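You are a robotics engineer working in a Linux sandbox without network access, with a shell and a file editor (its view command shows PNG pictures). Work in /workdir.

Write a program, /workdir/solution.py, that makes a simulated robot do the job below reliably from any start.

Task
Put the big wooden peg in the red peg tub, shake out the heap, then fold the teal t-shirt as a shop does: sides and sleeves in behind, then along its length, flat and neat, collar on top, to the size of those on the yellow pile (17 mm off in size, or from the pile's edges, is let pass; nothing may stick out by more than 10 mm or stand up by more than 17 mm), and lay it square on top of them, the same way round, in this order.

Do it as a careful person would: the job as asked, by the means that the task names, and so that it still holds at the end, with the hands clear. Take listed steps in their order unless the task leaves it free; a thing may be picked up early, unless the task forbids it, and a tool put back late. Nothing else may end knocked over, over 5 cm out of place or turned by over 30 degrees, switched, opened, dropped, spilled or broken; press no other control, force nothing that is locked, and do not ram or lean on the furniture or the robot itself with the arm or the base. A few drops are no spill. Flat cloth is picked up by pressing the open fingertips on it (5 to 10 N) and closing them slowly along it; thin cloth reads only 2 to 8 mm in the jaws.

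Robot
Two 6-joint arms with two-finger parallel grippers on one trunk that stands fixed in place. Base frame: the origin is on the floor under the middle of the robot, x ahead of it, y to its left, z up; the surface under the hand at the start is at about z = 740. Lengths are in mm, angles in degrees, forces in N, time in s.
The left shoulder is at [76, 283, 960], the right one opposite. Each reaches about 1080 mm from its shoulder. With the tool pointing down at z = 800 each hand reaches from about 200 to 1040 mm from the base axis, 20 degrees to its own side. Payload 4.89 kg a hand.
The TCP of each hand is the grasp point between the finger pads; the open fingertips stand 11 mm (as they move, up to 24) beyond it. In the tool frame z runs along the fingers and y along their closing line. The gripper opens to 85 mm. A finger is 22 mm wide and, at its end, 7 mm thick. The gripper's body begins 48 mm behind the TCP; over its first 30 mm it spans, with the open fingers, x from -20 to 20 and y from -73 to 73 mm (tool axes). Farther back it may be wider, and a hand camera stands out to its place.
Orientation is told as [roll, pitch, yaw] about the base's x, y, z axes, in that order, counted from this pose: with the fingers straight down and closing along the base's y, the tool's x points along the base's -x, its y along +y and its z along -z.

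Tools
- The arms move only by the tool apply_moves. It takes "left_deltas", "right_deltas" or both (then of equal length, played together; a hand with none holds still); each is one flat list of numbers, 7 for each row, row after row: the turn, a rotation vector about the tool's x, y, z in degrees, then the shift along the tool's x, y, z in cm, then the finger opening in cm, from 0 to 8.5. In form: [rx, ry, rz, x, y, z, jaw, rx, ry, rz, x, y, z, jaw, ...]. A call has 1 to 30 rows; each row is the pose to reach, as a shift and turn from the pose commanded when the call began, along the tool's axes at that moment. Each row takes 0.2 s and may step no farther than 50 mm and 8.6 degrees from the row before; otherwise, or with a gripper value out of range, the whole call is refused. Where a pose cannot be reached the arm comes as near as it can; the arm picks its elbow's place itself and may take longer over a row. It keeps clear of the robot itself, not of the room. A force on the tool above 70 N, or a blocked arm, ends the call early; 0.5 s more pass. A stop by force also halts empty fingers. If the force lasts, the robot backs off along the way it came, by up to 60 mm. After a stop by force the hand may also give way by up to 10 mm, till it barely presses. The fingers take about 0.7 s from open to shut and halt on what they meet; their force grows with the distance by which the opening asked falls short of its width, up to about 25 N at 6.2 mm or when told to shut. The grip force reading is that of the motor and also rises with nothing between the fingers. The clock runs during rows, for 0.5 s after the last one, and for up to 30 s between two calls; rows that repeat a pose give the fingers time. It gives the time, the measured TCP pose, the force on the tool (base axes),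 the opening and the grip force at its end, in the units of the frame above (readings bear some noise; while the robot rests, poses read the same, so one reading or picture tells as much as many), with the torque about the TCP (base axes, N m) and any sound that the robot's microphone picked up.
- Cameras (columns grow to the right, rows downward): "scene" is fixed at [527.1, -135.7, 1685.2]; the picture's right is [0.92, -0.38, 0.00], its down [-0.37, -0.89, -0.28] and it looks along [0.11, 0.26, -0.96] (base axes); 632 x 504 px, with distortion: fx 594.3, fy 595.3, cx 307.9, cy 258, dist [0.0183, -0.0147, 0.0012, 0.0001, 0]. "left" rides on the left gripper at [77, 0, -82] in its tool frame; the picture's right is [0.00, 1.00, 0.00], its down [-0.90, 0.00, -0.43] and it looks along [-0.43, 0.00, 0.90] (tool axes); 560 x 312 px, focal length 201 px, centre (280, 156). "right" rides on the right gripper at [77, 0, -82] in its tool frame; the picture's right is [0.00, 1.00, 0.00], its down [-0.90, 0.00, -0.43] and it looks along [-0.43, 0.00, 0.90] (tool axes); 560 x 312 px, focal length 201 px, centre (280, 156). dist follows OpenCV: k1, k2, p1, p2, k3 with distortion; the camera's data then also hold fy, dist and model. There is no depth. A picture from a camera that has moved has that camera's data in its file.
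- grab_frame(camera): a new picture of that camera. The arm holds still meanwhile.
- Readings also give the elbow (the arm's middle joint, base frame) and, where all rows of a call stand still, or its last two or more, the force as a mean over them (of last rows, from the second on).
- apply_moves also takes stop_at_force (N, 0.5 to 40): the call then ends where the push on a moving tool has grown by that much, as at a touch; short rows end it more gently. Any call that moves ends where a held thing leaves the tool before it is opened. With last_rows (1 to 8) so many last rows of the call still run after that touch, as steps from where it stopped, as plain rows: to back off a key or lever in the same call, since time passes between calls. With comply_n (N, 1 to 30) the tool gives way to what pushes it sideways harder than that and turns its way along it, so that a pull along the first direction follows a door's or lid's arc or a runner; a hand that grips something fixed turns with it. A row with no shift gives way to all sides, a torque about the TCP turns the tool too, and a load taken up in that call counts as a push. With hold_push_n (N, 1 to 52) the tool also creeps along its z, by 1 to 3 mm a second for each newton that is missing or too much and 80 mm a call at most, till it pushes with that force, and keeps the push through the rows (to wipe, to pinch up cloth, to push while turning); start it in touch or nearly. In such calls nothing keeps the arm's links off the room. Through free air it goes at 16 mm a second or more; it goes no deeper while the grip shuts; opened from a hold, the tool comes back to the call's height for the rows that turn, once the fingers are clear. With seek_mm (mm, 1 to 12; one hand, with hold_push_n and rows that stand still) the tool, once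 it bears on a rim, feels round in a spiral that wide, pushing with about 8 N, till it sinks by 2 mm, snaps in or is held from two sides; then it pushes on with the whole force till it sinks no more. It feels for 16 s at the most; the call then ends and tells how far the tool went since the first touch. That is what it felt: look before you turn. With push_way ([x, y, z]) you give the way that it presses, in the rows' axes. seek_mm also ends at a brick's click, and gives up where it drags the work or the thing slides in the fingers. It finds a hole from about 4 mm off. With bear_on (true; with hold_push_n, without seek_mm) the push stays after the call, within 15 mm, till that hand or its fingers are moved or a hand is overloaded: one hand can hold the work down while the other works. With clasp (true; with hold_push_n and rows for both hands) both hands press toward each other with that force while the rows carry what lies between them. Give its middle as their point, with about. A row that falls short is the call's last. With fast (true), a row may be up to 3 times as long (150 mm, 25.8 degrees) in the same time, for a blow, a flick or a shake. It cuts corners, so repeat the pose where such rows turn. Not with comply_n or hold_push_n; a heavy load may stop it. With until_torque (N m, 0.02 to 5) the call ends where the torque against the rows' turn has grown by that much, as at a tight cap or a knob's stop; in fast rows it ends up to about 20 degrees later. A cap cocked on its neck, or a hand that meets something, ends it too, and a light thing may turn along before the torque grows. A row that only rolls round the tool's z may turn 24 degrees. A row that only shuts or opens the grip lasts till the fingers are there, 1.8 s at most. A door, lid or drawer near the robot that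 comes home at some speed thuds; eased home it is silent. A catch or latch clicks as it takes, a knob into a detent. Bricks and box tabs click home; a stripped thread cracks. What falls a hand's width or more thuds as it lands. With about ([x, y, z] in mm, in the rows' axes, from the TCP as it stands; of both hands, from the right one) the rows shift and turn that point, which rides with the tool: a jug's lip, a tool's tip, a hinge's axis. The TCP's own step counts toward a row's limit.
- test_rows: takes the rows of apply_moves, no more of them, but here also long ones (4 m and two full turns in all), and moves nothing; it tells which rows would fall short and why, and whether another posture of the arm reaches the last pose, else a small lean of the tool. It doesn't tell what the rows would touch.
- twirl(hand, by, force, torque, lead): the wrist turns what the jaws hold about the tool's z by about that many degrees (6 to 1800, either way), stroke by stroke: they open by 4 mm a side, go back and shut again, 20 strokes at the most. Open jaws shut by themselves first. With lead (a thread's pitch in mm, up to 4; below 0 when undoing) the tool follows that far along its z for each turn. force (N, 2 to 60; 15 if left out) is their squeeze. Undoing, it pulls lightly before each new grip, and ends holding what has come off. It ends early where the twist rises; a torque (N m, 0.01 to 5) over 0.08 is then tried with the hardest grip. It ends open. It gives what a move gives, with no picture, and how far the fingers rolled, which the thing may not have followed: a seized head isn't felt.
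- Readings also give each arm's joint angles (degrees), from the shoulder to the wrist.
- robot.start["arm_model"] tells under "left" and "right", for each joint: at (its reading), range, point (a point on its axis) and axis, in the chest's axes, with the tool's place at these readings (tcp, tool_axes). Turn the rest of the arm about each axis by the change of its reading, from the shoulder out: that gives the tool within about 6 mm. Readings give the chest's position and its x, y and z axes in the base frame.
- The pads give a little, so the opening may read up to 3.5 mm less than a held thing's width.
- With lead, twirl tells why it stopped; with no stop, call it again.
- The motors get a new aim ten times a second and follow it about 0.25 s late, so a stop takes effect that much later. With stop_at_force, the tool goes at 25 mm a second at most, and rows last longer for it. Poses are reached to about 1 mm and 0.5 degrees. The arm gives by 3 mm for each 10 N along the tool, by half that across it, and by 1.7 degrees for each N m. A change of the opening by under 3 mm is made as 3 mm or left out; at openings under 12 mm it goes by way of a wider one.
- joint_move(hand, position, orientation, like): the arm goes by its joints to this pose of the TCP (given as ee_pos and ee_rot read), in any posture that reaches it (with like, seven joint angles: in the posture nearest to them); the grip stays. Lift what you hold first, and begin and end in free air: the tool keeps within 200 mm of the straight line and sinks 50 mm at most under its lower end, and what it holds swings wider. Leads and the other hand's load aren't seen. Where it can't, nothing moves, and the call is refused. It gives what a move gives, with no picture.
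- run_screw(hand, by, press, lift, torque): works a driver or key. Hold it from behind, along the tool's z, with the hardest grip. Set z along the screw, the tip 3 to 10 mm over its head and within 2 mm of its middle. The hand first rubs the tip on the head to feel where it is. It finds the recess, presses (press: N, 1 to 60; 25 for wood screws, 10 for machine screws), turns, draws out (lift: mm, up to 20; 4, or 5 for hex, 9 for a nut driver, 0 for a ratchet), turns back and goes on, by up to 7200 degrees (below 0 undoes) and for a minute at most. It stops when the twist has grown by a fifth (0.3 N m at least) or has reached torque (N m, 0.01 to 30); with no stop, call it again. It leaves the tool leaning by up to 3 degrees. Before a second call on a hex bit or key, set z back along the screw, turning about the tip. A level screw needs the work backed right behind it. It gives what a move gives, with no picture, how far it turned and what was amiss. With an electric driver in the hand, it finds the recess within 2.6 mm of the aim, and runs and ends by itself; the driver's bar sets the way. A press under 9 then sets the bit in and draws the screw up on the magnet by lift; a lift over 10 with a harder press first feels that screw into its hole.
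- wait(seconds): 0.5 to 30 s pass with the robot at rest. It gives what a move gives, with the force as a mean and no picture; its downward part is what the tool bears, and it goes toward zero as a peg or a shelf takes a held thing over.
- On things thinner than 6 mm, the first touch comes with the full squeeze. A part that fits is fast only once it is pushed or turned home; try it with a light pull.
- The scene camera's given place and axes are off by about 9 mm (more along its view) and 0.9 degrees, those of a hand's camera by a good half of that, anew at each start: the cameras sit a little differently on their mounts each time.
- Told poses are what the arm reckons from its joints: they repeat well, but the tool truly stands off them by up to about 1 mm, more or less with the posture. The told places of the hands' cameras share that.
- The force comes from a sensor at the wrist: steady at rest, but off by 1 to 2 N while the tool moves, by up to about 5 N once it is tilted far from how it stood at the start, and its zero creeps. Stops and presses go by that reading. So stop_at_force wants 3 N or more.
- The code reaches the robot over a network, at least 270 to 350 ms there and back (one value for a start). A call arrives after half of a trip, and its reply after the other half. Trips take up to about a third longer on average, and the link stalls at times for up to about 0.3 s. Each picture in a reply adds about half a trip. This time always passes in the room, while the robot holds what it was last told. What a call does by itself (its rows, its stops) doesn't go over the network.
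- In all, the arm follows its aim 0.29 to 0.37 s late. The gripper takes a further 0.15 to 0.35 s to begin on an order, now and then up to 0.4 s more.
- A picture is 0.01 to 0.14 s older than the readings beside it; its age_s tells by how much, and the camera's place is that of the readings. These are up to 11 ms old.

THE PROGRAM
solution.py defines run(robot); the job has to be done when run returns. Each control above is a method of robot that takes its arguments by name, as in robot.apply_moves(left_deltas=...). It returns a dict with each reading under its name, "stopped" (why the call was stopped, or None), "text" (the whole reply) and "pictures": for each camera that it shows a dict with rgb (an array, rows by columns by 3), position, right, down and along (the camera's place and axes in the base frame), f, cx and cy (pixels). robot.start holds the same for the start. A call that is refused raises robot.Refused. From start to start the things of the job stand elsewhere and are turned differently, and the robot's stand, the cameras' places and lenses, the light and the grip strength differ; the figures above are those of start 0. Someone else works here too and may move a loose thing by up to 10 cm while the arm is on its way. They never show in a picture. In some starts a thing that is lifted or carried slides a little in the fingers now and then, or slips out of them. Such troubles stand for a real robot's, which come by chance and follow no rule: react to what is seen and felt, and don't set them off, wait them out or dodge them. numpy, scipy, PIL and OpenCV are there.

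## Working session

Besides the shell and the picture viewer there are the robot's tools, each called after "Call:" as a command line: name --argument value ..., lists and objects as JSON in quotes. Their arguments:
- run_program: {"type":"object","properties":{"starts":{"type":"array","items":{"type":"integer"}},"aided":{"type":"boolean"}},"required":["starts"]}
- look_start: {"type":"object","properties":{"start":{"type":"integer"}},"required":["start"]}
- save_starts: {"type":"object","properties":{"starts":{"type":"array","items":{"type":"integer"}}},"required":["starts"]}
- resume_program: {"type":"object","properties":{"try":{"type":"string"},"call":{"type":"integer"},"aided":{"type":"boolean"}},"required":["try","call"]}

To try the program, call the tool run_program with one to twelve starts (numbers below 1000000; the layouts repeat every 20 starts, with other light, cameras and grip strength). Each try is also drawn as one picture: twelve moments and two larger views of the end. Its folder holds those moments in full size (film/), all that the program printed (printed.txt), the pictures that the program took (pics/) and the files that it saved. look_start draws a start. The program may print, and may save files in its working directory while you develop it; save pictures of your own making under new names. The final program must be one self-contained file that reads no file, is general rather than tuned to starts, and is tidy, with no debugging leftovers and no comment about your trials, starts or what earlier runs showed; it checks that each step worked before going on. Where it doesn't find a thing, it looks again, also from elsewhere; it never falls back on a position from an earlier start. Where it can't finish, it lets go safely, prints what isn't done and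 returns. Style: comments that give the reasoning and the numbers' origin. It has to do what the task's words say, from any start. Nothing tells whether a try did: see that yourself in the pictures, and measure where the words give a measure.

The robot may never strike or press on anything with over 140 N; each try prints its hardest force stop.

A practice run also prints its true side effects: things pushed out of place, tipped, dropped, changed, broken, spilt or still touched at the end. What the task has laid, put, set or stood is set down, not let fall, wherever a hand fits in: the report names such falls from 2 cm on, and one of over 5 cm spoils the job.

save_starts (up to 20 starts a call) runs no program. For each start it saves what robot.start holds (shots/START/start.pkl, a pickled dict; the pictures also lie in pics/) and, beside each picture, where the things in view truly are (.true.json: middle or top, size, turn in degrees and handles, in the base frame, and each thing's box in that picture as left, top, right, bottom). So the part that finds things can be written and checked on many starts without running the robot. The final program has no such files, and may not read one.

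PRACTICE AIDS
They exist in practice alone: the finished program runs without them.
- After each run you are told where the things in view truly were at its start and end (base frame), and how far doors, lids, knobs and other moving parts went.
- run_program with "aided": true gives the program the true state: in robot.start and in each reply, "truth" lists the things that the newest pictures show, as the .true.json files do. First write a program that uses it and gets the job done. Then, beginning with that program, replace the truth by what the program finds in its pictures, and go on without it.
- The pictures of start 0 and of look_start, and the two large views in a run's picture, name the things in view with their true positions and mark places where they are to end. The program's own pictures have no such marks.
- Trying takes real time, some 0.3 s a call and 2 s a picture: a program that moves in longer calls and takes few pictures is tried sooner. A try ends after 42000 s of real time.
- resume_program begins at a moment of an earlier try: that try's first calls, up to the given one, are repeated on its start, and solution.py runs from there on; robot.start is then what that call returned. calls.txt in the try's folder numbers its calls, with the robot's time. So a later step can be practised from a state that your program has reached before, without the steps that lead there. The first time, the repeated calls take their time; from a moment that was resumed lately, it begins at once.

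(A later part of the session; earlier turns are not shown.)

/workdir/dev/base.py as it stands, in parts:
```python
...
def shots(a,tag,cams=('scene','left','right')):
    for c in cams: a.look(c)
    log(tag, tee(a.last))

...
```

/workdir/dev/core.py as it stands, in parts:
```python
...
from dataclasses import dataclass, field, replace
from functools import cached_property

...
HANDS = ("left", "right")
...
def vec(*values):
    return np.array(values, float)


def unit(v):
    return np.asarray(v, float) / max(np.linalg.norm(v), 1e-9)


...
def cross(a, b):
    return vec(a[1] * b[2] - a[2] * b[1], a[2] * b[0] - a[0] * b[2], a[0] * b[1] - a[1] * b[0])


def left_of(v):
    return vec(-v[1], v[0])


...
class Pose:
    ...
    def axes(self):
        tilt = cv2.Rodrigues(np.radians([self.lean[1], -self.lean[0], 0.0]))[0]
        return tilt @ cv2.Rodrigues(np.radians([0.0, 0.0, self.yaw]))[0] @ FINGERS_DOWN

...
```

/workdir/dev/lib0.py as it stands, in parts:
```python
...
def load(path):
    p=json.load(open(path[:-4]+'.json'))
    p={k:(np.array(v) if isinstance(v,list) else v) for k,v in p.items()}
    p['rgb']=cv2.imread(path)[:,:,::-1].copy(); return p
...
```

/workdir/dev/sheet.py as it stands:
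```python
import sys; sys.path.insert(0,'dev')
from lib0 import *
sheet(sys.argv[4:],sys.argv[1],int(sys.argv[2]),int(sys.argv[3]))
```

```bash
cd /workdir && cut -c1-260 runs/010_start105/log.txt | head -40; cd runs/010_start105; cd ../..; python3 dev/sheet.py v/a.png 4 480 runs/010_start105/{s1_left,s2_left,s3_left,s4_left,s1_right,s2_right,s3_right,s4_right,heap_left,heap_right,pile_right,pile2_right,peg_left,peg2_left,tub_left,tub2_left}.png
```

```text
heap t 18.1 w30 | l [759.0, 177.0, 1075.0] y-90 l[0.0, 0.0] F[0.0, -0.6, 0.3] gap 85.0 g0.1 | r [758.0, -72.0, 1074.0] y90 l[0.0, 0.0] F[0.2, 0.2, 0.1] gap 85.0 g0.1 clr 132
  not arrived: stopped in row 1 (left hand): the force on the tool changed by as much as was asked; the commanded pose now lies on the row's line, as far along as the tool got ["left joints allow a turn about the tool's z of: [60.0, -290.0]"] {'left': (array([
touch t 30.7 w47 | l [634.0, 290.0, 736.0] y-114 l[0.0, 0.0] F[0.8, -0.5, 2.3] gap 50.3 g0.0 | r [703.0, -200.0, 971.0] y115 l[5.0, -11.0] F[0.2, -0.2, 0.2] gap 85.0 g0.1 clr 379
t: 30.7
left_ee_pos: [634.4, 289.6, 760.0]
left_ee_rot: [0.0, -0.1, -114.1]
left_wrist_force: [0.8, -0.5, 2.3]
left_wrist_torque: [-0.01, 0.09, 0.03]
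left_finger_gap: 50.3
left_grip_force: 0.0
left_joint angles: [-0.4, 33.7, 0.0, 108.9, 142.6, 90.0, -114.5]
left_elbow: [296.0, 415.1, 1314.0]
right_ee_pos: [700.9, -196.2, 993.4]
right_ee_rot: [-0.1, 11.9, 114.8]
right_wrist_force: [0.2, -0.2, 0.2]
right_wrist_torque: [0.03, 0.02, -0.04]
right_finger_gap: 85.0
right_grip_force: 0.1
right_joint angles: [12.0, 26.2, 0.0, 81.0, 110.0, 101.5, -103.1]
right_elbow: [242.1, -374.0, 1340.9]
left joints allow a turn about the tool's z of: [60.0, -290.0]
chest position: [0.0, -0.0, 960.0]
chest axes: [[1.0, 0.0, 0.0], [0.0, 1.0, 0.0001], [0.0, -0.0001, 1.0]]
stopped in row 1 (left hand): the force on the tool changed by as much as was asked; the commanded pose now lies on the row's line, as far along as the tool got
held t 34.5 w53 | l [634.0, 290.0, 743.0] y-114 l[0.0, 0.0] F[0.3, -0.5, 0.5] gap 17.9 g39.5 | r [703.0, -200.0, 971.0] y115 l[5.0, -11.0] F[0.2, -0.1, 0.2] gap 85.0 g0.1 clr 379
over t 38.7 w62 | l [764.0, 465.0, 880.0] y-11 l[-12.0, 2.0] F[-0.7, 0.3, 0.5] gap 17.9 g39.8 | r [703.0, -200.0, 971.0] y115 l[5.0, -11.0] F[-0.4, -0.3, 0.1] gap 85.0 g0.0 clr 460
  not arrived: stopped in row 1 (left hand): the force on the tool changed by as much as was asked; the commanded pose now lies on the row's line, as far along as the tool got ["left joints allow a turn about the tool's z of: [140.0, -200.0]"] {'left': (array(
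set t 44.6 w72 | l [712.0, 475.0, 746.0] y-11 l[0.0, 0.0] F[0.4, -0.3, 0.8] gap 17.9 g39.8 | r [703.0, -200.0, 971.0] y115 l[5.0, -11.0] F[0.1, 0.4, 0.2] gap 85.0 g0.1 clr 463
```

View /workdir/v/a.png

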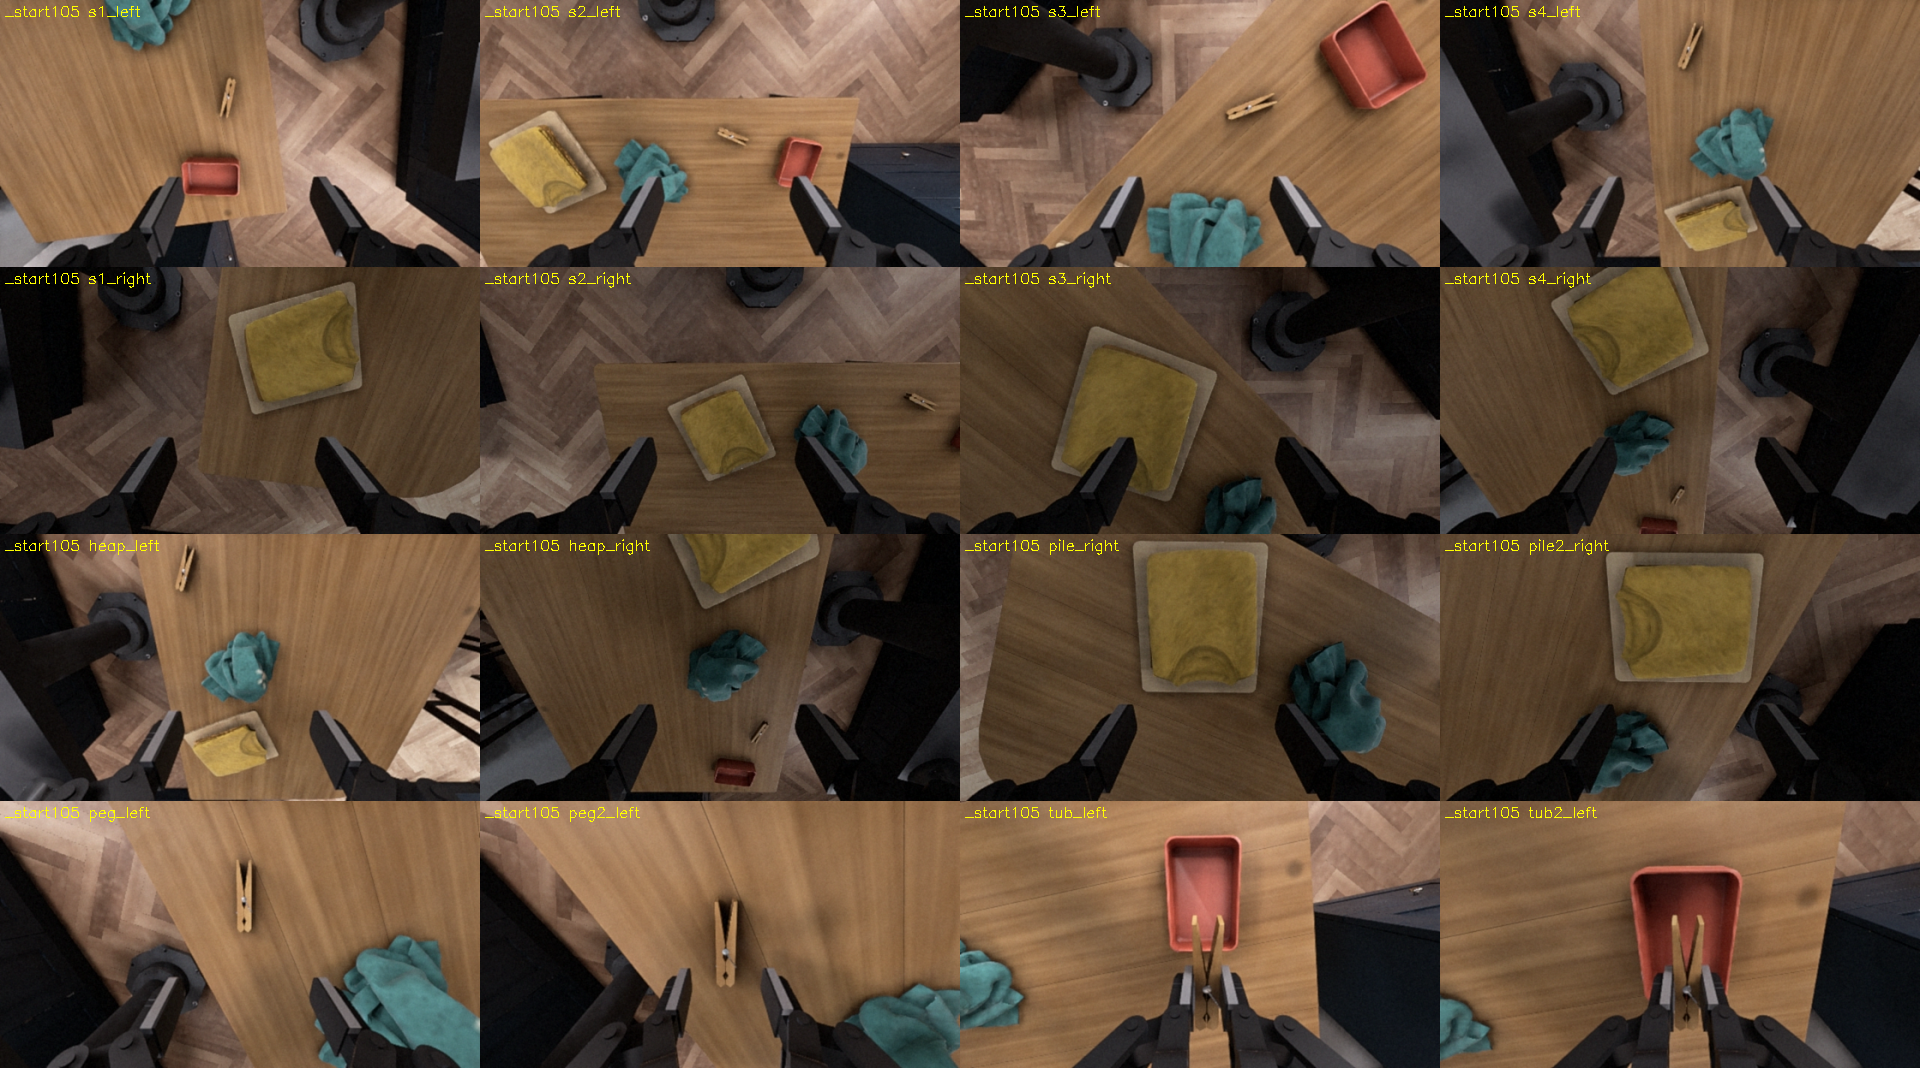

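Call:
run_program --starts '[100,101,103,104,106,110,111,113,117,118,119]' --aided true

```text
start 100: the program ran to its end; ended at 51 s after 37 calls; force stops 0; side effects: none; picture: runs/011_start100/film.png
truly, at the start (base frame, mm): big wooden peg middle [618.0, 34.0, 748.0], turned -111.0 degrees; tub top [664.0, 274.0, 744.0], turned -102.0 degrees; teal t-shirt middle [741.0, -142.0, 772.0], its own corners (two of the hem, then the upper outer ends) [[745.0, -221.0, 741.0], [736.0, -149.0, 741.0], [839.0, -93.0, 741.0], [664.0, -197.0, 741.0]], the middle of its top edge [763.0, -58.0, 745.0], 20% lying open; red peg tub middle [664.0, 274.0, 760.0], turned -102.0 degrees; folded yellow t-shirt middle [703.0, -410.0, 781.0], turned -80.0 degrees; folded yellow t-shirt middle [699.0, -417.0, 760.0], turned -83.0 degrees; airing board middle [703.0, -415.0, 745.0], turned -81.0 degrees
truly, at the end (base frame, mm): big wooden peg middle [709.0, 31.0, 748.0], turned -106.0 degrees; tub top [666.0, 283.0, 744.0], turned -102.0 degrees; teal t-shirt middle [741.0, -142.0, 772.0], its own corners (two of the hem, then the upper outer ends) [[745.0, -221.0, 741.0], [736.0, -149.0, 741.0], [839.0, -93.0, 741.0], [664.0, -197.0, 741.0]], the middle of its top edge [763.0, -58.0, 745.0], 20% lying open; red peg tub middle [666.0, 283.0, 760.0], turned -102.0 degrees; folded yellow t-shirt middle [703.0, -410.0, 781.0], turned -80.0 degrees; folded yellow t-shirt middle [699.0, -417.0, 760.0], turned -83.0 degrees; airing board middle [703.0, -415.0, 745.0], turned -81.0 degrees

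start 101: the program ran to its end; ended at 51 s after 37 calls; force stops 0; side effects: none; picture: runs/011_start101/film.png
truly, at the start (base frame, mm): big wooden peg middle [571.0, 235.0, 748.0], turned 60.0 degrees; tub top [701.0, 423.0, 744.0], turned -68.0 degrees; teal t-shirt middle [709.0, 2.0, 772.0], its own corners (two of the hem, then the upper outer ends) [[705.0, 81.0, 741.0], [713.0, 9.0, 741.0], [611.0, -48.0, 741.0], [786.0, 57.0, 741.0]], the middle of its top edge [687.0, -82.0, 745.0], 20% lying open; red peg tub middle [701.0, 423.0, 760.0], turned -68.0 degrees; folded yellow t-shirt middle [683.0, -363.0, 781.0], turned -100.0 degrees; folded yellow t-shirt middle [677.0, -368.0, 760.0], turned -103.0 degrees; airing board middle [681.0, -368.0, 745.0], turned -102.0 degrees
truly, at the end (base frame, mm): big wooden peg middle [702.0, 423.0, 752.0], turned -158.0 degrees; tub top [701.0, 423.0, 744.0], turned -68.0 degrees; teal t-shirt middle [709.0, 2.0, 772.0], its own corners (two of the hem, then the upper outer ends) [[705.0, 81.0, 741.0], [713.0, 9.0, 741.0], [611.0, -48.0, 741.0], [786.0, 57.0, 741.0]], the middle of its top edge [687.0, -82.0, 745.0], 20% lying open; red peg tub middle [701.0, 423.0, 760.0], turned -68.0 degrees; folded yellow t-shirt middle [683.0, -363.0, 781.0], turned -100.0 degrees; folded yellow t-shirt middle [677.0, -368.0, 760.0], turned -103.0 degrees; airing board middle [681.0, -368.0, 745.0], turned -102.0 degrees

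start 103: the program ran to its end; ended at 50 s after 37 calls; force stops 0; side effects: none; picture: runs/011_start103/film.png
truly, at the start (base frame, mm): big wooden peg middle [420.0, 135.0, 748.0], turned -65.0 degrees; tub top [453.0, 322.0, 744.0], turned -95.0 degrees; teal t-shirt middle [541.0, -92.0, 772.0], its own corners (two of the hem, then the upper outer ends) [[545.0, -171.0, 741.0], [536.0, -99.0, 741.0], [639.0, -43.0, 741.0], [464.0, -147.0, 741.0]], the middle of its top edge [563.0, -8.0, 745.0], 20% lying open; red peg tub middle [453.0, 322.0, 760.0], turned -95.0 degrees; folded yellow t-shirt middle [557.0, -484.0, 781.0], turned -106.0 degrees
truly, at the end (base frame, mm): big wooden peg middle [454.0, 322.0, 752.0], turned -5.0 degrees; tub top [453.0, 322.0, 744.0], turned -95.0 degrees; teal t-shirt middle [541.0, -92.0, 772.0], its own corners (two of the hem, then the upper outer ends) [[545.0, -171.0, 741.0], [536.0, -99.0, 741.0], [639.0, -43.0, 741.0], [464.0, -147.0, 741.0]], the middle of its top edge [563.0, -8.0, 745.0], 20% lying open; red peg tub middle [453.0, 322.0, 760.0], turned -95.0 degrees; folded yellow t-shirt middle [557.0, -484.0, 781.0], turned -106.0 degrees; folded yellow t-shirt middle [550.0, -488.0, 760.0], turned -109.0 degrees; airing board middle [554.0, -488.0, 745.0], turned -108.0 degrees

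start 104: the program ran to its end; ended at 52 s after 37 calls; force stops 0; side effects: none; picture: runs/011_start104/film.png
truly, at the start (base frame, mm): big wooden peg middle [591.0, 243.0, 748.0], turned -85.0 degrees; tub top [667.0, 390.0, 744.0], turned -107.0 degrees; teal t-shirt middle [741.0, 8.0, 772.0], its own corners (two of the hem, then the upper outer ends) [[745.0, -71.0, 741.0], [737.0, 1.0, 741.0], [839.0, 57.0, 741.0], [664.0, -47.0, 741.0]], the middle of its top edge [763.0, 92.0, 745.0], 20% lying open; red peg tub middle [667.0, 390.0, 760.0], turned -107.0 degrees; folded yellow t-shirt middle [785.0, -275.0, 781.0], turned -65.0 degrees; folded yellow t-shirt middle [783.0, -282.0, 760.0], turned -68.0 degrees; airing board middle [786.0, -280.0, 745.0], turned -66.0 degrees
truly, at the end (base frame, mm): big wooden peg middle [667.0, 390.0, 752.0], turned -17.0 degrees; tub top [667.0, 390.0, 744.0], turned -107.0 degrees; teal t-shirt middle [741.0, 8.0, 772.0], its own corners (two of the hem, then the upper outer ends) [[745.0, -71.0, 741.0], [737.0, 1.0, 741.0], [839.0, 57.0, 741.0], [664.0, -47.0, 741.0]], the middle of its top edge [763.0, 92.0, 745.0], 20% lying open; red peg tub middle [667.0, 390.0, 760.0], turned -107.0 degrees; folded yellow t-shirt middle [785.0, -275.0, 781.0], turned -65.0 degrees; folded yellow t-shirt middle [783.0, -282.0, 760.0], turned -68.0 degrees; airing board middle [786.0, -280.0, 745.0], turned -66.0 degrees

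start 106: the program ran to its end; ended at 46 s after 37 calls; force stops 0; side effects: none; picture: runs/011_start106/film.png
truly, at the start (base frame, mm): big wooden peg middle [445.0, 244.0, 748.0], turned -87.0 degrees; tub top [519.0, 401.0, 744.0], turned -91.0 degrees; teal t-shirt middle [559.0, 2.0, 772.0], its own corners (two of the hem, then the upper outer ends) [[555.0, 81.0, 741.0], [563.0, 9.0, 741.0], [461.0, -48.0, 741.0], [636.0, 57.0, 741.0]], the middle of its top edge [537.0, -82.0, 745.0], 20% lying open; red peg tub middle [519.0, 401.0, 760.0], turned -91.0 degrees; folded yellow t-shirt middle [536.0, -334.0, 781.0], turned -68.0 degrees
truly, at the end (base frame, mm): big wooden peg middle [518.0, 400.0, 752.0], turned -1.0 degrees; tub top [519.0, 401.0, 744.0], turned -91.0 degrees; teal t-shirt middle [559.0, 2.0, 772.0], its own corners (two of the hem, then the upper outer ends) [[555.0, 81.0, 741.0], [563.0, 9.0, 741.0], [461.0, -48.0, 741.0], [636.0, 57.0, 741.0]], the middle of its top edge [537.0, -82.0, 745.0], 20% lying open; red peg tub middle [519.0, 401.0, 760.0], turned -91.0 degrees; folded yellow t-shirt middle [536.0, -334.0, 781.0], turned -68.0 degrees; folded yellow t-shirt middle [533.0, -342.0, 760.0], turned -71.0 degrees; airing board middle [536.0, -339.0, 745.0], turned -69.0 degrees

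start 110: the program ran to its end; ended at 52 s after 37 calls; force stops 0; side effects: none; picture: runs/011_start110/film.png
truly, at the start (base frame, mm): big wooden peg middle [537.0, 317.0, 748.0], turned 47.0 degrees; tub top [606.0, 442.0, 744.0], turned -103.0 degrees; teal t-shirt middle [659.0, 52.0, 772.0], its own corners (two of the hem, then the upper outer ends) [[655.0, 131.0, 741.0], [663.0, 59.0, 741.0], [561.0, 2.0, 741.0], [736.0, 107.0, 741.0]], the middle of its top edge [637.0, -32.0, 745.0], 20% lying open; folded yellow t-shirt middle [638.0, -216.0, 781.0], turned -88.0 degrees; folded yellow t-shirt middle [633.0, -222.0, 760.0], turned -91.0 degrees; airing board middle [637.0, -221.0, 745.0], turned -89.0 degrees; red peg tub middle [606.0, 442.0, 760.0], turned -103.0 degrees
truly, at the end (base frame, mm): big wooden peg middle [606.0, 442.0, 752.0], turned 167.0 degrees; tub top [606.0, 442.0, 744.0], turned -103.0 degrees; teal t-shirt middle [659.0, 52.0, 772.0], its own corners (two of the hem, then the upper outer ends) [[655.0, 131.0, 741.0], [663.0, 59.0, 741.0], [561.0, 2.0, 741.0], [736.0, 107.0, 741.0]], the middle of its top edge [637.0, -32.0, 745.0], 20% lying open; red peg tub middle [606.0, 442.0, 760.0], turned -103.0 degrees; folded yellow t-shirt middle [638.0, -216.0, 781.0], turned -88.0 degrees; folded yellow t-shirt middle [633.0, -222.0, 760.0], turned -91.0 degrees; airing board middle [637.0, -221.0, 745.0], turned -89.0 degrees

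start 111: the program ran to its end; ended at 51 s after 37 calls; force stops 0; side effects: none; picture: runs/011_start111/film.png
truly, at the start (base frame, mm): big wooden peg middle [390.0, 191.0, 748.0], turned 130.0 degrees; tub top [500.0, 391.0, 744.0], turned -84.0 degrees; teal t-shirt middle [541.0, 8.0, 772.0], its own corners (two of the hem, then the upper outer ends) [[545.0, -71.0, 741.0], [537.0, 1.0, 741.0], [639.0, 57.0, 741.0], [464.0, -47.0, 741.0]], the middle of its top edge [563.0, 92.0, 745.0], 20% lying open; red peg tub middle [500.0, 391.0, 760.0], turned -84.0 degrees; folded yellow t-shirt middle [581.0, -279.0, 781.0], turned -87.0 degrees; folded yellow t-shirt middle [576.0, -285.0, 760.0], turned -90.0 degrees; airing board middle [580.0, -284.0, 745.0], turned -88.0 degrees
truly, at the end (base frame, mm): big wooden peg middle [500.0, 391.0, 752.0], turned -174.0 degrees; tub top [500.0, 391.0, 744.0], turned -84.0 degrees; teal t-shirt middle [541.0, 8.0, 772.0], its own corners (two of the hem, then the upper outer ends) [[545.0, -71.0, 741.0], [537.0, 1.0, 741.0], [639.0, 57.0, 741.0], [464.0, -47.0, 741.0]], the middle of its top edge [563.0, 92.0, 745.0], 20% lying open; red peg tub middle [500.0, 391.0, 760.0], turned -84.0 degrees; folded yellow t-shirt middle [581.0, -279.0, 781.0], turned -87.0 degrees; folded yellow t-shirt middle [576.0, -285.0, 760.0], turned -90.0 degrees; airing board middle [580.0, -284.0, 745.0], turned -88.0 degrees

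start 113: the program ran to its end; ended at 50 s after 37 calls; force stops 0; side effects: none; picture: runs/011_start113/film.png
truly, at the start (base frame, mm): big wooden peg middle [465.0, 67.0, 748.0], turned -97.0 degrees; tub top [576.0, 265.0, 744.0], turned -59.0 degrees; teal t-shirt middle [609.0, -148.0, 772.0], its own corners (two of the hem, then the upper outer ends) [[605.0, -69.0, 741.0], [613.0, -141.0, 741.0], [511.0, -198.0, 741.0], [686.0, -93.0, 741.0]], the middle of its top edge [587.0, -232.0, 745.0], 20% lying open; red peg tub middle [576.0, 265.0, 760.0], turned -59.0 degrees; folded yellow t-shirt middle [610.0, -442.0, 781.0], turned -109.0 degrees; folded yellow t-shirt middle [603.0, -446.0, 760.0], turned -111.0 degrees; airing board middle [607.0, -446.0, 745.0], turned -110.0 degrees
truly, at the end (base frame, mm): big wooden peg middle [575.0, 266.0, 752.0], turned -149.0 degrees; tub top [576.0, 265.0, 744.0], turned -59.0 degrees; teal t-shirt middle [609.0, -148.0, 772.0], its own corners (two of the hem, then the upper outer ends) [[605.0, -69.0, 741.0], [613.0, -141.0, 741.0], [511.0, -198.0, 741.0], [686.0, -93.0, 741.0]], the middle of its top edge [587.0, -232.0, 745.0], 20% lying open; red peg tub middle [576.0, 265.0, 760.0], turned -59.0 degrees; folded yellow t-shirt middle [610.0, -442.0, 781.0], turned -109.0 degrees; folded yellow t-shirt middle [603.0, -446.0, 760.0], turned -111.0 degrees; airing board middle [607.0, -446.0, 745.0], turned -110.0 degrees

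start 117: the program ran to its end; ended at 52 s after 37 calls; force stops 0; side effects: none; picture: runs/011_start117/film.png
truly, at the start (base frame, mm): big wooden peg middle [502.0, 260.0, 748.0], turned 26.0 degrees; tub top [650.0, 463.0, 744.0], turned -118.0 degrees; teal t-shirt middle [641.0, 58.0, 772.0], its own corners (two of the hem, then the upper outer ends) [[645.0, -21.0, 741.0], [637.0, 51.0, 741.0], [739.0, 107.0, 741.0], [564.0, 3.0, 741.0]], the middle of its top edge [663.0, 142.0, 745.0], 20% lying open; folded yellow t-shirt middle [673.0, -226.0, 781.0], turned -82.0 degrees; red peg tub middle [650.0, 463.0, 760.0], turned -118.0 degrees; folded yellow t-shirt middle [669.0, -232.0, 760.0], turned -85.0 degrees; airing board middle [673.0, -231.0, 745.0], turned -84.0 degrees
truly, at the end (base frame, mm): big wooden peg middle [650.0, 463.0, 752.0], turned -28.0 degrees; tub top [650.0, 463.0, 744.0], turned -118.0 degrees; teal t-shirt middle [641.0, 58.0, 772.0], its own corners (two of the hem, then the upper outer ends) [[645.0, -21.0, 741.0], [637.0, 51.0, 741.0], [739.0, 107.0, 741.0], [564.0, 3.0, 741.0]], the middle of its top edge [663.0, 142.0, 745.0], 20% lying open; red peg tub middle [650.0, 463.0, 760.0], turned -118.0 degrees; folded yellow t-shirt middle [673.0, -226.0, 781.0], turned -82.0 degrees; folded yellow t-shirt middle [669.0, -232.0, 760.0], turned -85.0 degrees; airing board middle [673.0, -231.0, 745.0], turned -84.0 degrees

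start 118: the program ran to its end; ended at 50 s after 37 calls; force stops 0; side effects: none; picture: runs/011_start118/film.png
truly, at the start (base frame, mm): big wooden peg middle [560.0, 277.0, 748.0], turned -84.0 degrees; tub top [692.0, 484.0, 744.0], turned -101.0 degrees; teal t-shirt middle [709.0, 52.0, 772.0], its own corners (two of the hem, then the upper outer ends) [[705.0, 131.0, 741.0], [713.0, 59.0, 741.0], [611.0, 2.0, 741.0], [786.0, 107.0, 741.0]], the middle of its top edge [687.0, -32.0, 745.0], 20% lying open; folded yellow t-shirt middle [690.0, -202.0, 781.0], turned -100.0 degrees; folded yellow t-shirt middle [683.0, -207.0, 760.0], turned -103.0 degrees; airing board middle [688.0, -207.0, 745.0], turned -101.0 degrees; red peg tub middle [692.0, 484.0, 760.0], turned -101.0 degrees
truly, at the end (base frame, mm): big wooden peg middle [692.0, 484.0, 752.0], turned -11.0 degrees; tub top [692.0, 484.0, 744.0], turned -101.0 degrees; teal t-shirt middle [709.0, 52.0, 772.0], its own corners (two of the hem, then the upper outer ends) [[705.0, 131.0, 741.0], [713.0, 59.0, 741.0], [611.0, 2.0, 741.0], [786.0, 107.0, 741.0]], the middle of its top edge [687.0, -32.0, 745.0], 20% lying open; red peg tub middle [692.0, 484.0, 760.0], turned -101.0 degrees; folded yellow t-shirt middle [690.0, -202.0, 781.0], turned -100.0 degrees; folded yellow t-shirt middle [683.0, -207.0, 760.0], turned -103.0 degrees; airing board middle [688.0, -207.0, 745.0], turned -101.0 degrees

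start 119: the program ran to its end; ended at 48 s after 37 calls; force stops 0; side effects: none; picture: runs/011_start119/film.png
truly, at the start (base frame, mm): big wooden peg middle [619.0, 162.0, 748.0], turned -83.0 degrees; tub top [762.0, 360.0, 744.0], turned -118.0 degrees; teal t-shirt middle [759.0, -48.0, 772.0], its own corners (two of the hem, then the upper outer ends) [[755.0, 31.0, 741.0], [763.0, -41.0, 741.0], [661.0, -98.0, 741.0], [836.0, 7.0, 741.0]], the middle of its top edge [737.0, -132.0, 745.0], 20% lying open; folded yellow t-shirt middle [755.0, -327.0, 781.0], turned -58.0 degrees; red peg tub middle [762.0, 360.0, 760.0], turned -118.0 degrees; folded yellow t-shirt middle [753.0, -335.0, 760.0], turned -61.0 degrees; airing board middle [756.0, -332.0, 745.0], turned -59.0 degrees
truly, at the end (base frame, mm): big wooden peg middle [763.0, 360.0, 752.0], turned -28.0 degrees; tub top [762.0, 360.0, 744.0], turned -118.0 degrees; teal t-shirt middle [759.0, -48.0, 772.0], its own corners (two of the hem, then the upper outer ends) [[755.0, 31.0, 741.0], [763.0, -41.0, 741.0], [661.0, -98.0, 741.0], [836.0, 7.0, 741.0]], the middle of its top edge [737.0, -132.0, 745.0], 20% lying open; red peg tub middle [762.0, 360.0, 760.0], turned -118.0 degrees; folded yellow t-shirt middle [755.0, -327.0, 781.0], turned -58.0 degrees; folded yellow t-shirt middle [753.0, -335.0, 760.0], turned -61.0 degrees; airing board middle [756.0, -332.0, 745.0], turned -59.0 degrees
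```

```bash
cd /workdir && grep -h "^touch\|^held\|^over\|^set" runs/011_start100/log.txt | cut -c1-130; grep -h "^touch\|^set" runs/011_start1{01,03,04,06,10,11}/log.txt | cut -c1-100; python3 - <<'E'
import json
for t in 's0_left s2_left s4_left heap_left peg_left peg2_left tub_left tub2_left tub3_left'.split():
    d=json.load(open(f'runs/011_start100/{t}.json'))['truth']
    print(t,{k[-3:]:v['centre'] for k,v in d.items() if k in('big wooden peg','red peg tub')})
E
python3 dev/sheet.py v/a.png 4 420 runs/011_start100/{peg_left,peg2_left,tub_left,tub3_left}.png runs/011_start101/{peg_left,peg2_left,tub_left,tub3_left}.png
```

```text
touch t 32.0 w54 | l [619.0, 33.0, 736.0] y-111 l[0.0, 0.0] F[0.4, 0.3, 1.5] gap 50.4 g0.4 | r [693.0, -358.0, 970.0] y100 l[2.0, 
held t 35.0 w59 | l [618.0, 33.0, 742.0] y-111 l[0.0, 0.0] F[0.6, 0.4, -0.1] gap 0.0 g20.6 | r [693.0, -358.0, 970.0] y100 l[2.0, 
over t 39.2 w69 | l [716.0, 263.0, 881.0] y-12 l[-12.0, 2.0] F[-0.1, 0.8, -0.3] gap 0.0 g20.5 | r [693.0, -358.0, 970.0] y100 l[2.
set t 45.1 w78 | l [664.0, 274.0, 743.0] y-12 l[0.0, 0.0] F[0.7, -0.1, 1.4] gap 0.0 g20.9 | r [693.0, -358.0, 970.0] y100 l[2.0, -
touch t 31.7 w55 | l [572.0, 235.0, 737.0] y-120 l[0.0, 0.0] F[0.4, 0.2, 1.4] gap 50.4 g0.0 | r [692
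set t 45.9 w83 | l [701.0, 423.0, 746.0] y22 l[0.0, 0.0] F[0.7, 0.0, 1.5] gap 18.0 g26.8 | r [692.0,
touch t 32.5 w54 | l [420.0, 135.0, 737.0] y-65 l[0.0, 0.0] F[0.2, -0.1, 1.9] gap 50.4 g0.1 | r [572
set t 44.6 w78 | l [453.0, 323.0, 746.0] y-5 l[0.0, 0.0] F[-0.2, 0.3, 0.4] gap 18.0 g21.1 | r [572.0
touch t 32.3 w53 | l [591.0, 243.0, 737.0] y-85 l[0.0, 0.0] F[0.1, 0.0, 0.5] gap 50.4 g0.1 | r [763.
set t 46.0 w82 | l [667.0, 390.0, 746.0] y-17 l[0.0, 0.0] F[0.1, -0.1, 1.0] gap 18.1 g23.8 | r [763.
touch t 28.7 w49 | l [446.0, 244.0, 737.0] y-87 l[0.0, 0.0] F[-0.8, -0.5, 1.1] gap 50.4 g0.1 | r [51
set t 41.1 w72 | l [519.0, 400.0, 746.0] y-1 l[0.0, 0.0] F[0.1, -0.6, 1.9] gap 17.8 g25.6 | r [516.0
touch t 31.6 w55 | l [537.0, 317.0, 737.0] y-133 l[0.0, 0.0] F[-0.4, -0.4, 1.2] gap 50.4 g0.1 | r [6
set t 46.1 w83 | l [606.0, 442.0, 746.0] y-13 l[0.0, 0.0] F[0.7, 0.2, 0.1] gap 17.9 g41.7 | r [636.0
touch t 32.3 w53 | l [390.0, 191.0, 736.0] y-50 l[0.0, 0.0] F[0.3, -0.4, 1.2] gap 50.4 g0.1 | r [578
set t 44.9 w80 | l [501.0, 391.0, 746.0] y6 l[0.0, 0.0] F[0.4, -0.5, 0.8] gap 18.0 g22.6 | r [578.0,
s0_left {'peg': [618.0, 34.0, 748.0], 'tub': [664.0, 274.0, 760.0]}
s2_left {'peg': [618.0, 34.0, 748.0], 'tub': [664.0, 274.0, 760.0]}
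s4_left {'peg': [618.0, 34.0, 748.0], 'tub': [664.0, 274.0, 760.0]}
heap_left {'peg': [618.0, 34.0, 748.0]}
peg_left {'peg': [618.0, 34.0, 748.0], 'tub': [664.0, 274.0, 760.0]}
peg2_left {'peg': [709.0, 31.0, 748.0], 'tub': [664.0, 274.0, 760.0]}
tub_left {'peg': [709.0, 31.0, 748.0], 'tub': [664.0, 274.0, 760.0]}
tub2_left {'peg': [709.0, 31.0, 748.0], 'tub': [664.0, 274.0, 760.0]}
tub3_left {'peg': [709.0, 31.0, 748.0], 'tub': [666.0, 283.0, 760.0]}
```

View /workdir/v/a.png

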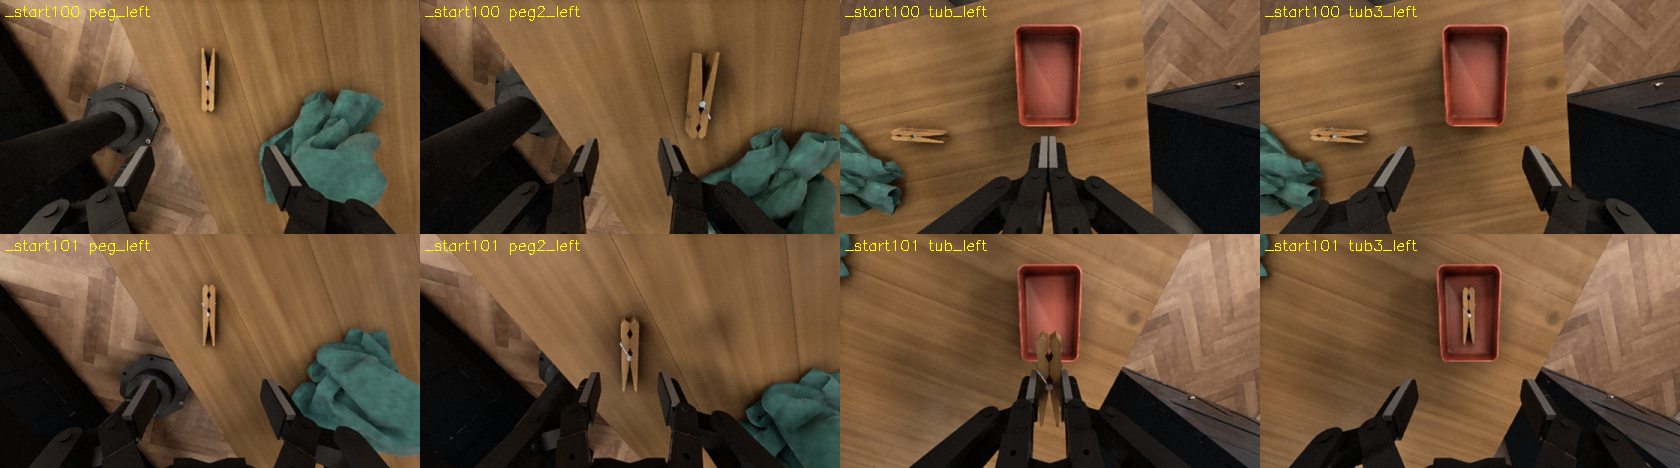

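```bash
cd /workdir
cat > dev/camera.py <<'E'


# ---------------------------------------------------------------- the cameras

CAMERA_ON_TOOL = vec(77.0, 0.0, -82.0)       # from the robot's data sheet
FREE_ROWS = 178                              # the fingers never reach above this picture row


@dataclass(frozen=True)
class Picture:
    """A hand camera's picture; the rows of axes are its right, down and viewing direction."""
    rgb: np.ndarray
    position: np.ndarray
    axes: np.ndarray
    focal: float
    centre: np.ndarray
    free: np.ndarray                         # where the hand itself is not in the way

    @classmethod
    def of(cls, data, jaw):
        rgb = np.asarray(data["rgb"])
        rows, columns = np.indices(rgb.shape[:2])
        gap = np.abs(columns - data["cx"]) < 0.85 * jaw - 16        # between the open fingers
        free = (rows < FREE_ROWS) | (gap & (rows < 280))
        return cls(rgb, vec(*data["position"]), np.array([data[k] for k in ("right", "down", "along")], float),
                   data["f"], vec(data["cx"], data["cy"]), free.astype(np.uint8))

    def corrected(self, mount):
        """The picture with its camera turned (degrees) and shifted (mm) on its mount."""
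        turn = Rotation.from_rotvec(mount[:3], degrees=True).as_matrix()
        return replace(self, position=self.position + mount[3:] @ self.axes, axes=turn @ self.axes)

    def pixels(self, points):
        seen = (points - self.position) @ self.axes.T
        return self.centre + self.focal * seen[..., :2] / np.maximum(seen[..., 2:], 1e-3)


@dataclass(frozen=True)
class Grid:
    """A level raster: rows run along axis, columns to its left."""
    middle: np.ndarray
    half: tuple
    z: float
    step: float = 2.0
    axis: np.ndarray = field(default_factory=lambda: vec(1, 0))

    @property
    def shape(self):
        return tuple(2 * int(h / self.step) + 1 for h in self.half)

    def place(self, cells):
        """Base x, y of (row, column) cells."""
        offset = (np.asarray(cells, float) - (vec(*self.shape) - 1) / 2) * self.step
        return self.middle + offset[..., :1] * self.axis + offset[..., 1:] * left_of(self.axis)

    def cell(self, places):
        offset = (np.asarray(places, float) - self.middle) @ np.array([self.axis, left_of(self.axis)]).T
        return offset / self.step + (vec(*self.shape) - 1) / 2

    def view(self, picture):
        """The picture as seen from straight above, and where that is valid."""
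        corner, below, beside = (at(p, self.z) for p in self.place([(0, 0), (1, 0), (0, 1)]))
        lens = np.array([[picture.focal, 0, picture.centre[0]], [0, picture.focal, picture.centre[1]], [0, 0, 1]])
        warp = lens @ picture.axes @ np.array([beside - corner, below - corner, corner - picture.position]).T
        size, (rows, columns) = self.shape[::-1], np.ogrid[:self.shape[0], :self.shape[1]]
        rgb = cv2.warpPerspective(picture.rgb, warp, size, flags=cv2.INTER_LINEAR | cv2.WARP_INVERSE_MAP,
                                  borderMode=cv2.BORDER_REPLICATE)
        free = cv2.warpPerspective(picture.free, warp, size, flags=cv2.INTER_NEAREST | cv2.WARP_INVERSE_MAP)
        ahead = warp[2, 0] * columns + warp[2, 1] * rows + warp[2, 2] > 0
        return rgb.astype(np.float32), (free > 0) & ahead


def blur(image, sigma):
    return cv2.GaussianBlur(np.asarray(image, np.float32), (0, 0), sigma)


def texture(rgb):
    """Local contrast as a grey picture, the same whatever the camera's gain."""
    light = np.log(rgb.sum(axis=2) + 30)
    return np.clip(128 + 400 * (blur(light, 0.8) - blur(light, 6)), 0, 255).astype(np.uint8)


def track(first, second, valid):
    """Cells (row, column) that show the same corner in two top views."""
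    valid = cv2.erode(valid.astype(np.uint8), np.ones((17, 17), np.uint8))
    a = cv2.goodFeaturesToTrack(first, 60, 0.03, 9, mask=valid, blockSize=7)
    if a is None:
        return np.zeros((0, 2)), np.zeros((0, 2))
    b = cv2.calcOpticalFlowPyrLK(first, second, a, None, winSize=(15, 15), maxLevel=2)[0]
    back = cv2.calcOpticalFlowPyrLK(second, first, b, None, winSize=(15, 15), maxLevel=2)[0]
    a, b, back = a[:, 0], b[:, 0], back[:, 0]
    patch = lambda image, p: cv2.getRectSubPix(image, (15, 15), (float(p[0]), float(p[1])))
    good = [np.linalg.norm(p - r) < 0.4 and
            cv2.matchTemplate(patch(first, p), patch(second, q), cv2.TM_CCOEFF_NORMED)[0, 0] > 0.85
            for p, q, r in zip(a, b, back)]
    return a[good, ::-1], b[good, ::-1]


def calibrate(shots, table):
    """Each hand camera's turn and shift on its mount, from (hand, picture) pairs.

    Corners are matched in top views of the table and of the floor. The true
    mounts make the two sight lines of each corner meet, and those of floor
    corners meet at z = 0.
    """
    matches = []
    for grid in (Grid(vec(700, 0), (400, 700), table + 8), Grid(vec(100, 0), (700, 1200), 0.0, 5.0)):
        views = [(texture(rgb), valid) for rgb, valid in (grid.view(picture) for _, picture in shots)]
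        for i, j in combinations(range(len(shots)), 2):
            for cells in zip(*track(views[i][0], views[j][0], views[i][1] & views[j][1])):
                rays = [shots[k][1].axes @ unit(at(p, grid.z) - shots[k][1].position)
                        for k, p in zip((i, j), grid.place(cells))]
                matches.append(((i, j), rays, grid.z == 0))
    if len(matches) < 50:
        return {hand: np.zeros(6) for hand in HANDS}
    index, rays, on_floor = (np.array(column) for column in zip(*matches))
    typical = np.tile([0.3] * 3 + [3.0] * 3, 2)         # data sheet: 0.5 degrees and 5 mm in all

    def misses(mounts):
        pictures = [picture.corrected(mounts.reshape(2, 6)[HANDS.index(hand)]) for hand, picture in shots]
        origin = np.array([p.position for p in pictures])[index]
        way = np.einsum("nki,nkij->nkj", rays, np.array([p.axes for p in pictures])[index])
        base = origin[:, 1] - origin[:, 0]
        normal = np.cross(way[:, 0] + way[:, 1], base)
        normal /= np.linalg.norm(normal, axis=1, keepdims=True)
        skew = np.sum((way[:, 0] - way[:, 1]) * normal, axis=1)
        foot = (origin - way * origin[..., 2:] / way[..., 2:])[on_floor]
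        apart = np.sum((foot[:, 0] - foot[:, 1]) * np.cross(normal[on_floor], [0, 0, 1]), axis=1)
        angles = np.r_[skew, apart / np.linalg.norm(foot - origin[on_floor], axis=2).mean(axis=1)]
        return np.r_[angles * shots[0][1].focal / 0.3, mounts / typical]      # corners are good to 0.3 px

    mounts = np.zeros(12)
    for scale in (4.0, 1.0):
        mounts = optimize.least_squares(misses, mounts, loss="cauchy", f_scale=scale, x_scale=typical,
                                        max_nfev=15).x
    log("calibrated", len(index), int(on_floor.sum()), np.round(np.median(np.abs(misses(mounts))) * 0.3, 2), np.round(mounts, 2))  # DEV
    return dict(zip(HANDS, mounts.reshape(2, 6)))
E
sed -i 's/^from functools import cached_property/from functools import cached_property\nfrom itertools import combinations/' dev/core.py
cat > dev/off.py <<'E'
import sys,glob,json,os,time,pickle; sys.path.insert(0,'/workdir/dev')
import lib0
from lib0 import sheet
for f in ('core','camera','find','cloth'):
    if os.path.exists(f'/workdir/dev/{f}.py'): exec(open(f'/workdir/dev/{f}.py').read())
def log(*a): print(*a)
np.set_printoptions(suppress=True,linewidth=200)
RUNS=sorted(glob.glob('/workdir/runs/01[01]_start*'),key=lambda s:s[-3:])
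def P(run,tag,hand,jaw=85,mounts=None):
    d=lib0.load(f'{run}/{tag}_{hand}.png'); p=Picture.of(d,jaw)
    return p if mounts is None else p.corrected(mounts[hand])
def TR(run,tag,hand): return json.load(open(f'{run}/{tag}_{hand}.json'))['truth']
def bgr(rgb,gain=None):
    g=110/max(np.median(rgb[...,0]),1) if gain is None else gain
    return np.clip(rgb[::-1,::-1,::-1]*g*1.3,0,255).astype(np.uint8).copy()
E
cat > dev/t_cal.py <<'E'
from off import *
M={}
for run in RUNS:
    t=time.process_time()
    m=calibrate([(h,P(run,k,h)) for k in ('s0','s1','s2','s3','s4') for h in HANDS],740); M[run]=m
    t=time.process_time()-t
    m2=calibrate([(h,P(run,k,h)) for k in ('s1','s2','heap') for h in HANDS],740)
    print(run[-3:],'%.1fs'%t)
pickle.dump(M,open('/workdir/v/mounts.pkl','wb'))
E
python3 dev/t_cal.py
```

```text
calibrated 1070 629 0.25 [ 0.76 -0.33 -0.04  0.72 -0.8  -1.51  0.41 -0.42  0.12  3.99 -0.12  1.6 ]
calibrated 201 142 0.24 [ 0.78 -0.25 -0.05  2.2  -1.95 -0.15  0.4  -0.4   0.09  3.7  -0.57  2.74]
100 1.8s
calibrated 691 354 0.28 [ -0.09  -0.45   0.01   0.5    1.24 -10.1    0.91  -0.05   0.35   2.12  -0.05  -0.24]
calibrated 203 115 0.27 [-0.1  -0.41 -0.01  0.73  1.07 -8.72  0.91 -0.06  0.29  1.73 -0.33  0.28]
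101 1.5s
calibrated 339 79 0.34 [-0.36  0.56 -0.26  1.96 -1.28  1.43  0.07  0.14 -0.01 -1.51 -4.82  8.88]
calibrated 102 14 0.23 [-0.38  0.57 -0.25  2.31 -0.04 -1.69  0.09  0.13  0.02 -1.98 -3.55  5.03]
103 1.1s
calibrated 932 611 0.33 [ 0.33 -0.27 -0.18  1.42 -1.64  0.88  0.05 -0.55 -0.51  5.99  8.59 -4.96]
calibrated 232 162 0.32 [ 0.33 -0.23 -0.32  1.84 -2.16  2.58  0.17 -0.59 -0.64  4.3   5.46 -5.48]
104 1.9s
calibrated 995 606 0.25 [-0.01  0.05 -0.18 -3.68 -5.05  0.12 -0.34  0.18  0.05 -2.38  1.43 12.26]
calibrated 238 143 0.21 [-0.01  0.05 -0.13 -3.65 -5.21  1.86 -0.37  0.14  0.06 -2.6   1.57 14.31]
105 1.5s
calibrated 509 83 0.31 [ 0.99 -0.05 -0.29  0.09 -2.91 -2.51  0.61 -0.01 -0.58  3.53  0.24 -0.05]
calibrated 206 10 0.23 [ 0.89 -0.12 -0.24 -0.42 -1.25 -4.56  0.62 -0.05 -0.54  3.3  -0.24  1.42]
106 1.3s
calibrated 666 223 0.27 [ -0.    -0.51  -0.08   1.75  -3.39 -13.29   0.3   -0.29   0.2    1.22   1.99  -1.21]
calibrated 190 75 0.22 [ -0.01  -0.5   -0.04   1.86  -3.71 -12.12   0.22  -0.34   0.28   0.78   2.79  -0.12]
110 1.4s
calibrated 485 72 0.25 [ 0.28  0.22 -0.39 -2.68 -1.75  4.32  0.07  0.47  0.32  0.39  4.64 -5.59]
calibrated 182 28 0.27 [ 0.19  0.23 -0.34 -2.3  -0.63  3.38  0.06  0.45  0.4   0.45  4.78 -5.83]
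111 1.2s
calibrated 473 137 0.36 [  0.23  -0.29   0.32  -1.16  -0.29  -1.5   -0.04  -0.64  -0.06   7.88  -5.6  -13.48]
calibrated 115 40 0.3 [  0.28  -0.32   0.46  -0.72  -2.08  -1.    -0.04  -0.61  -0.05   8.18  -5.89 -12.97]
113 1.4s
calibrated 592 198 0.32 [ 0.23  0.01  0.08  1.4   3.23 -5.93  0.08 -0.23  0.15  5.39 -0.16 -4.42]
calibrated 217 83 0.25 [ 0.2   0.01  0.1   1.42  3.15 -4.83  0.06 -0.27  0.15  4.74 -0.44 -1.5 ]
117 1.4s
calibrated 664 307 0.31 [-0.05 -0.07  0.17  1.77  4.27  6.76 -0.3  -0.18 -0.16  3.72  2.08  3.49]
calibrated 185 100 0.25 [-0.07 -0.03  0.19  2.18  4.    7.89 -0.36 -0.22 -0.15  2.92  2.44  4.4 ]
118 1.6s
calibrated 957 643 0.26 [-0.12  0.11  0.36 -0.69  3.46 -9.19 -0.14 -0.13 -0.35  2.66  3.13 -0.77]
calibrated 193 131 0.28 [-0.13  0.11  0.36 -0.78  3.42 -9.62 -0.07 -0.08 -0.34  3.9   2.83 -2.97]
119 1.7s
```

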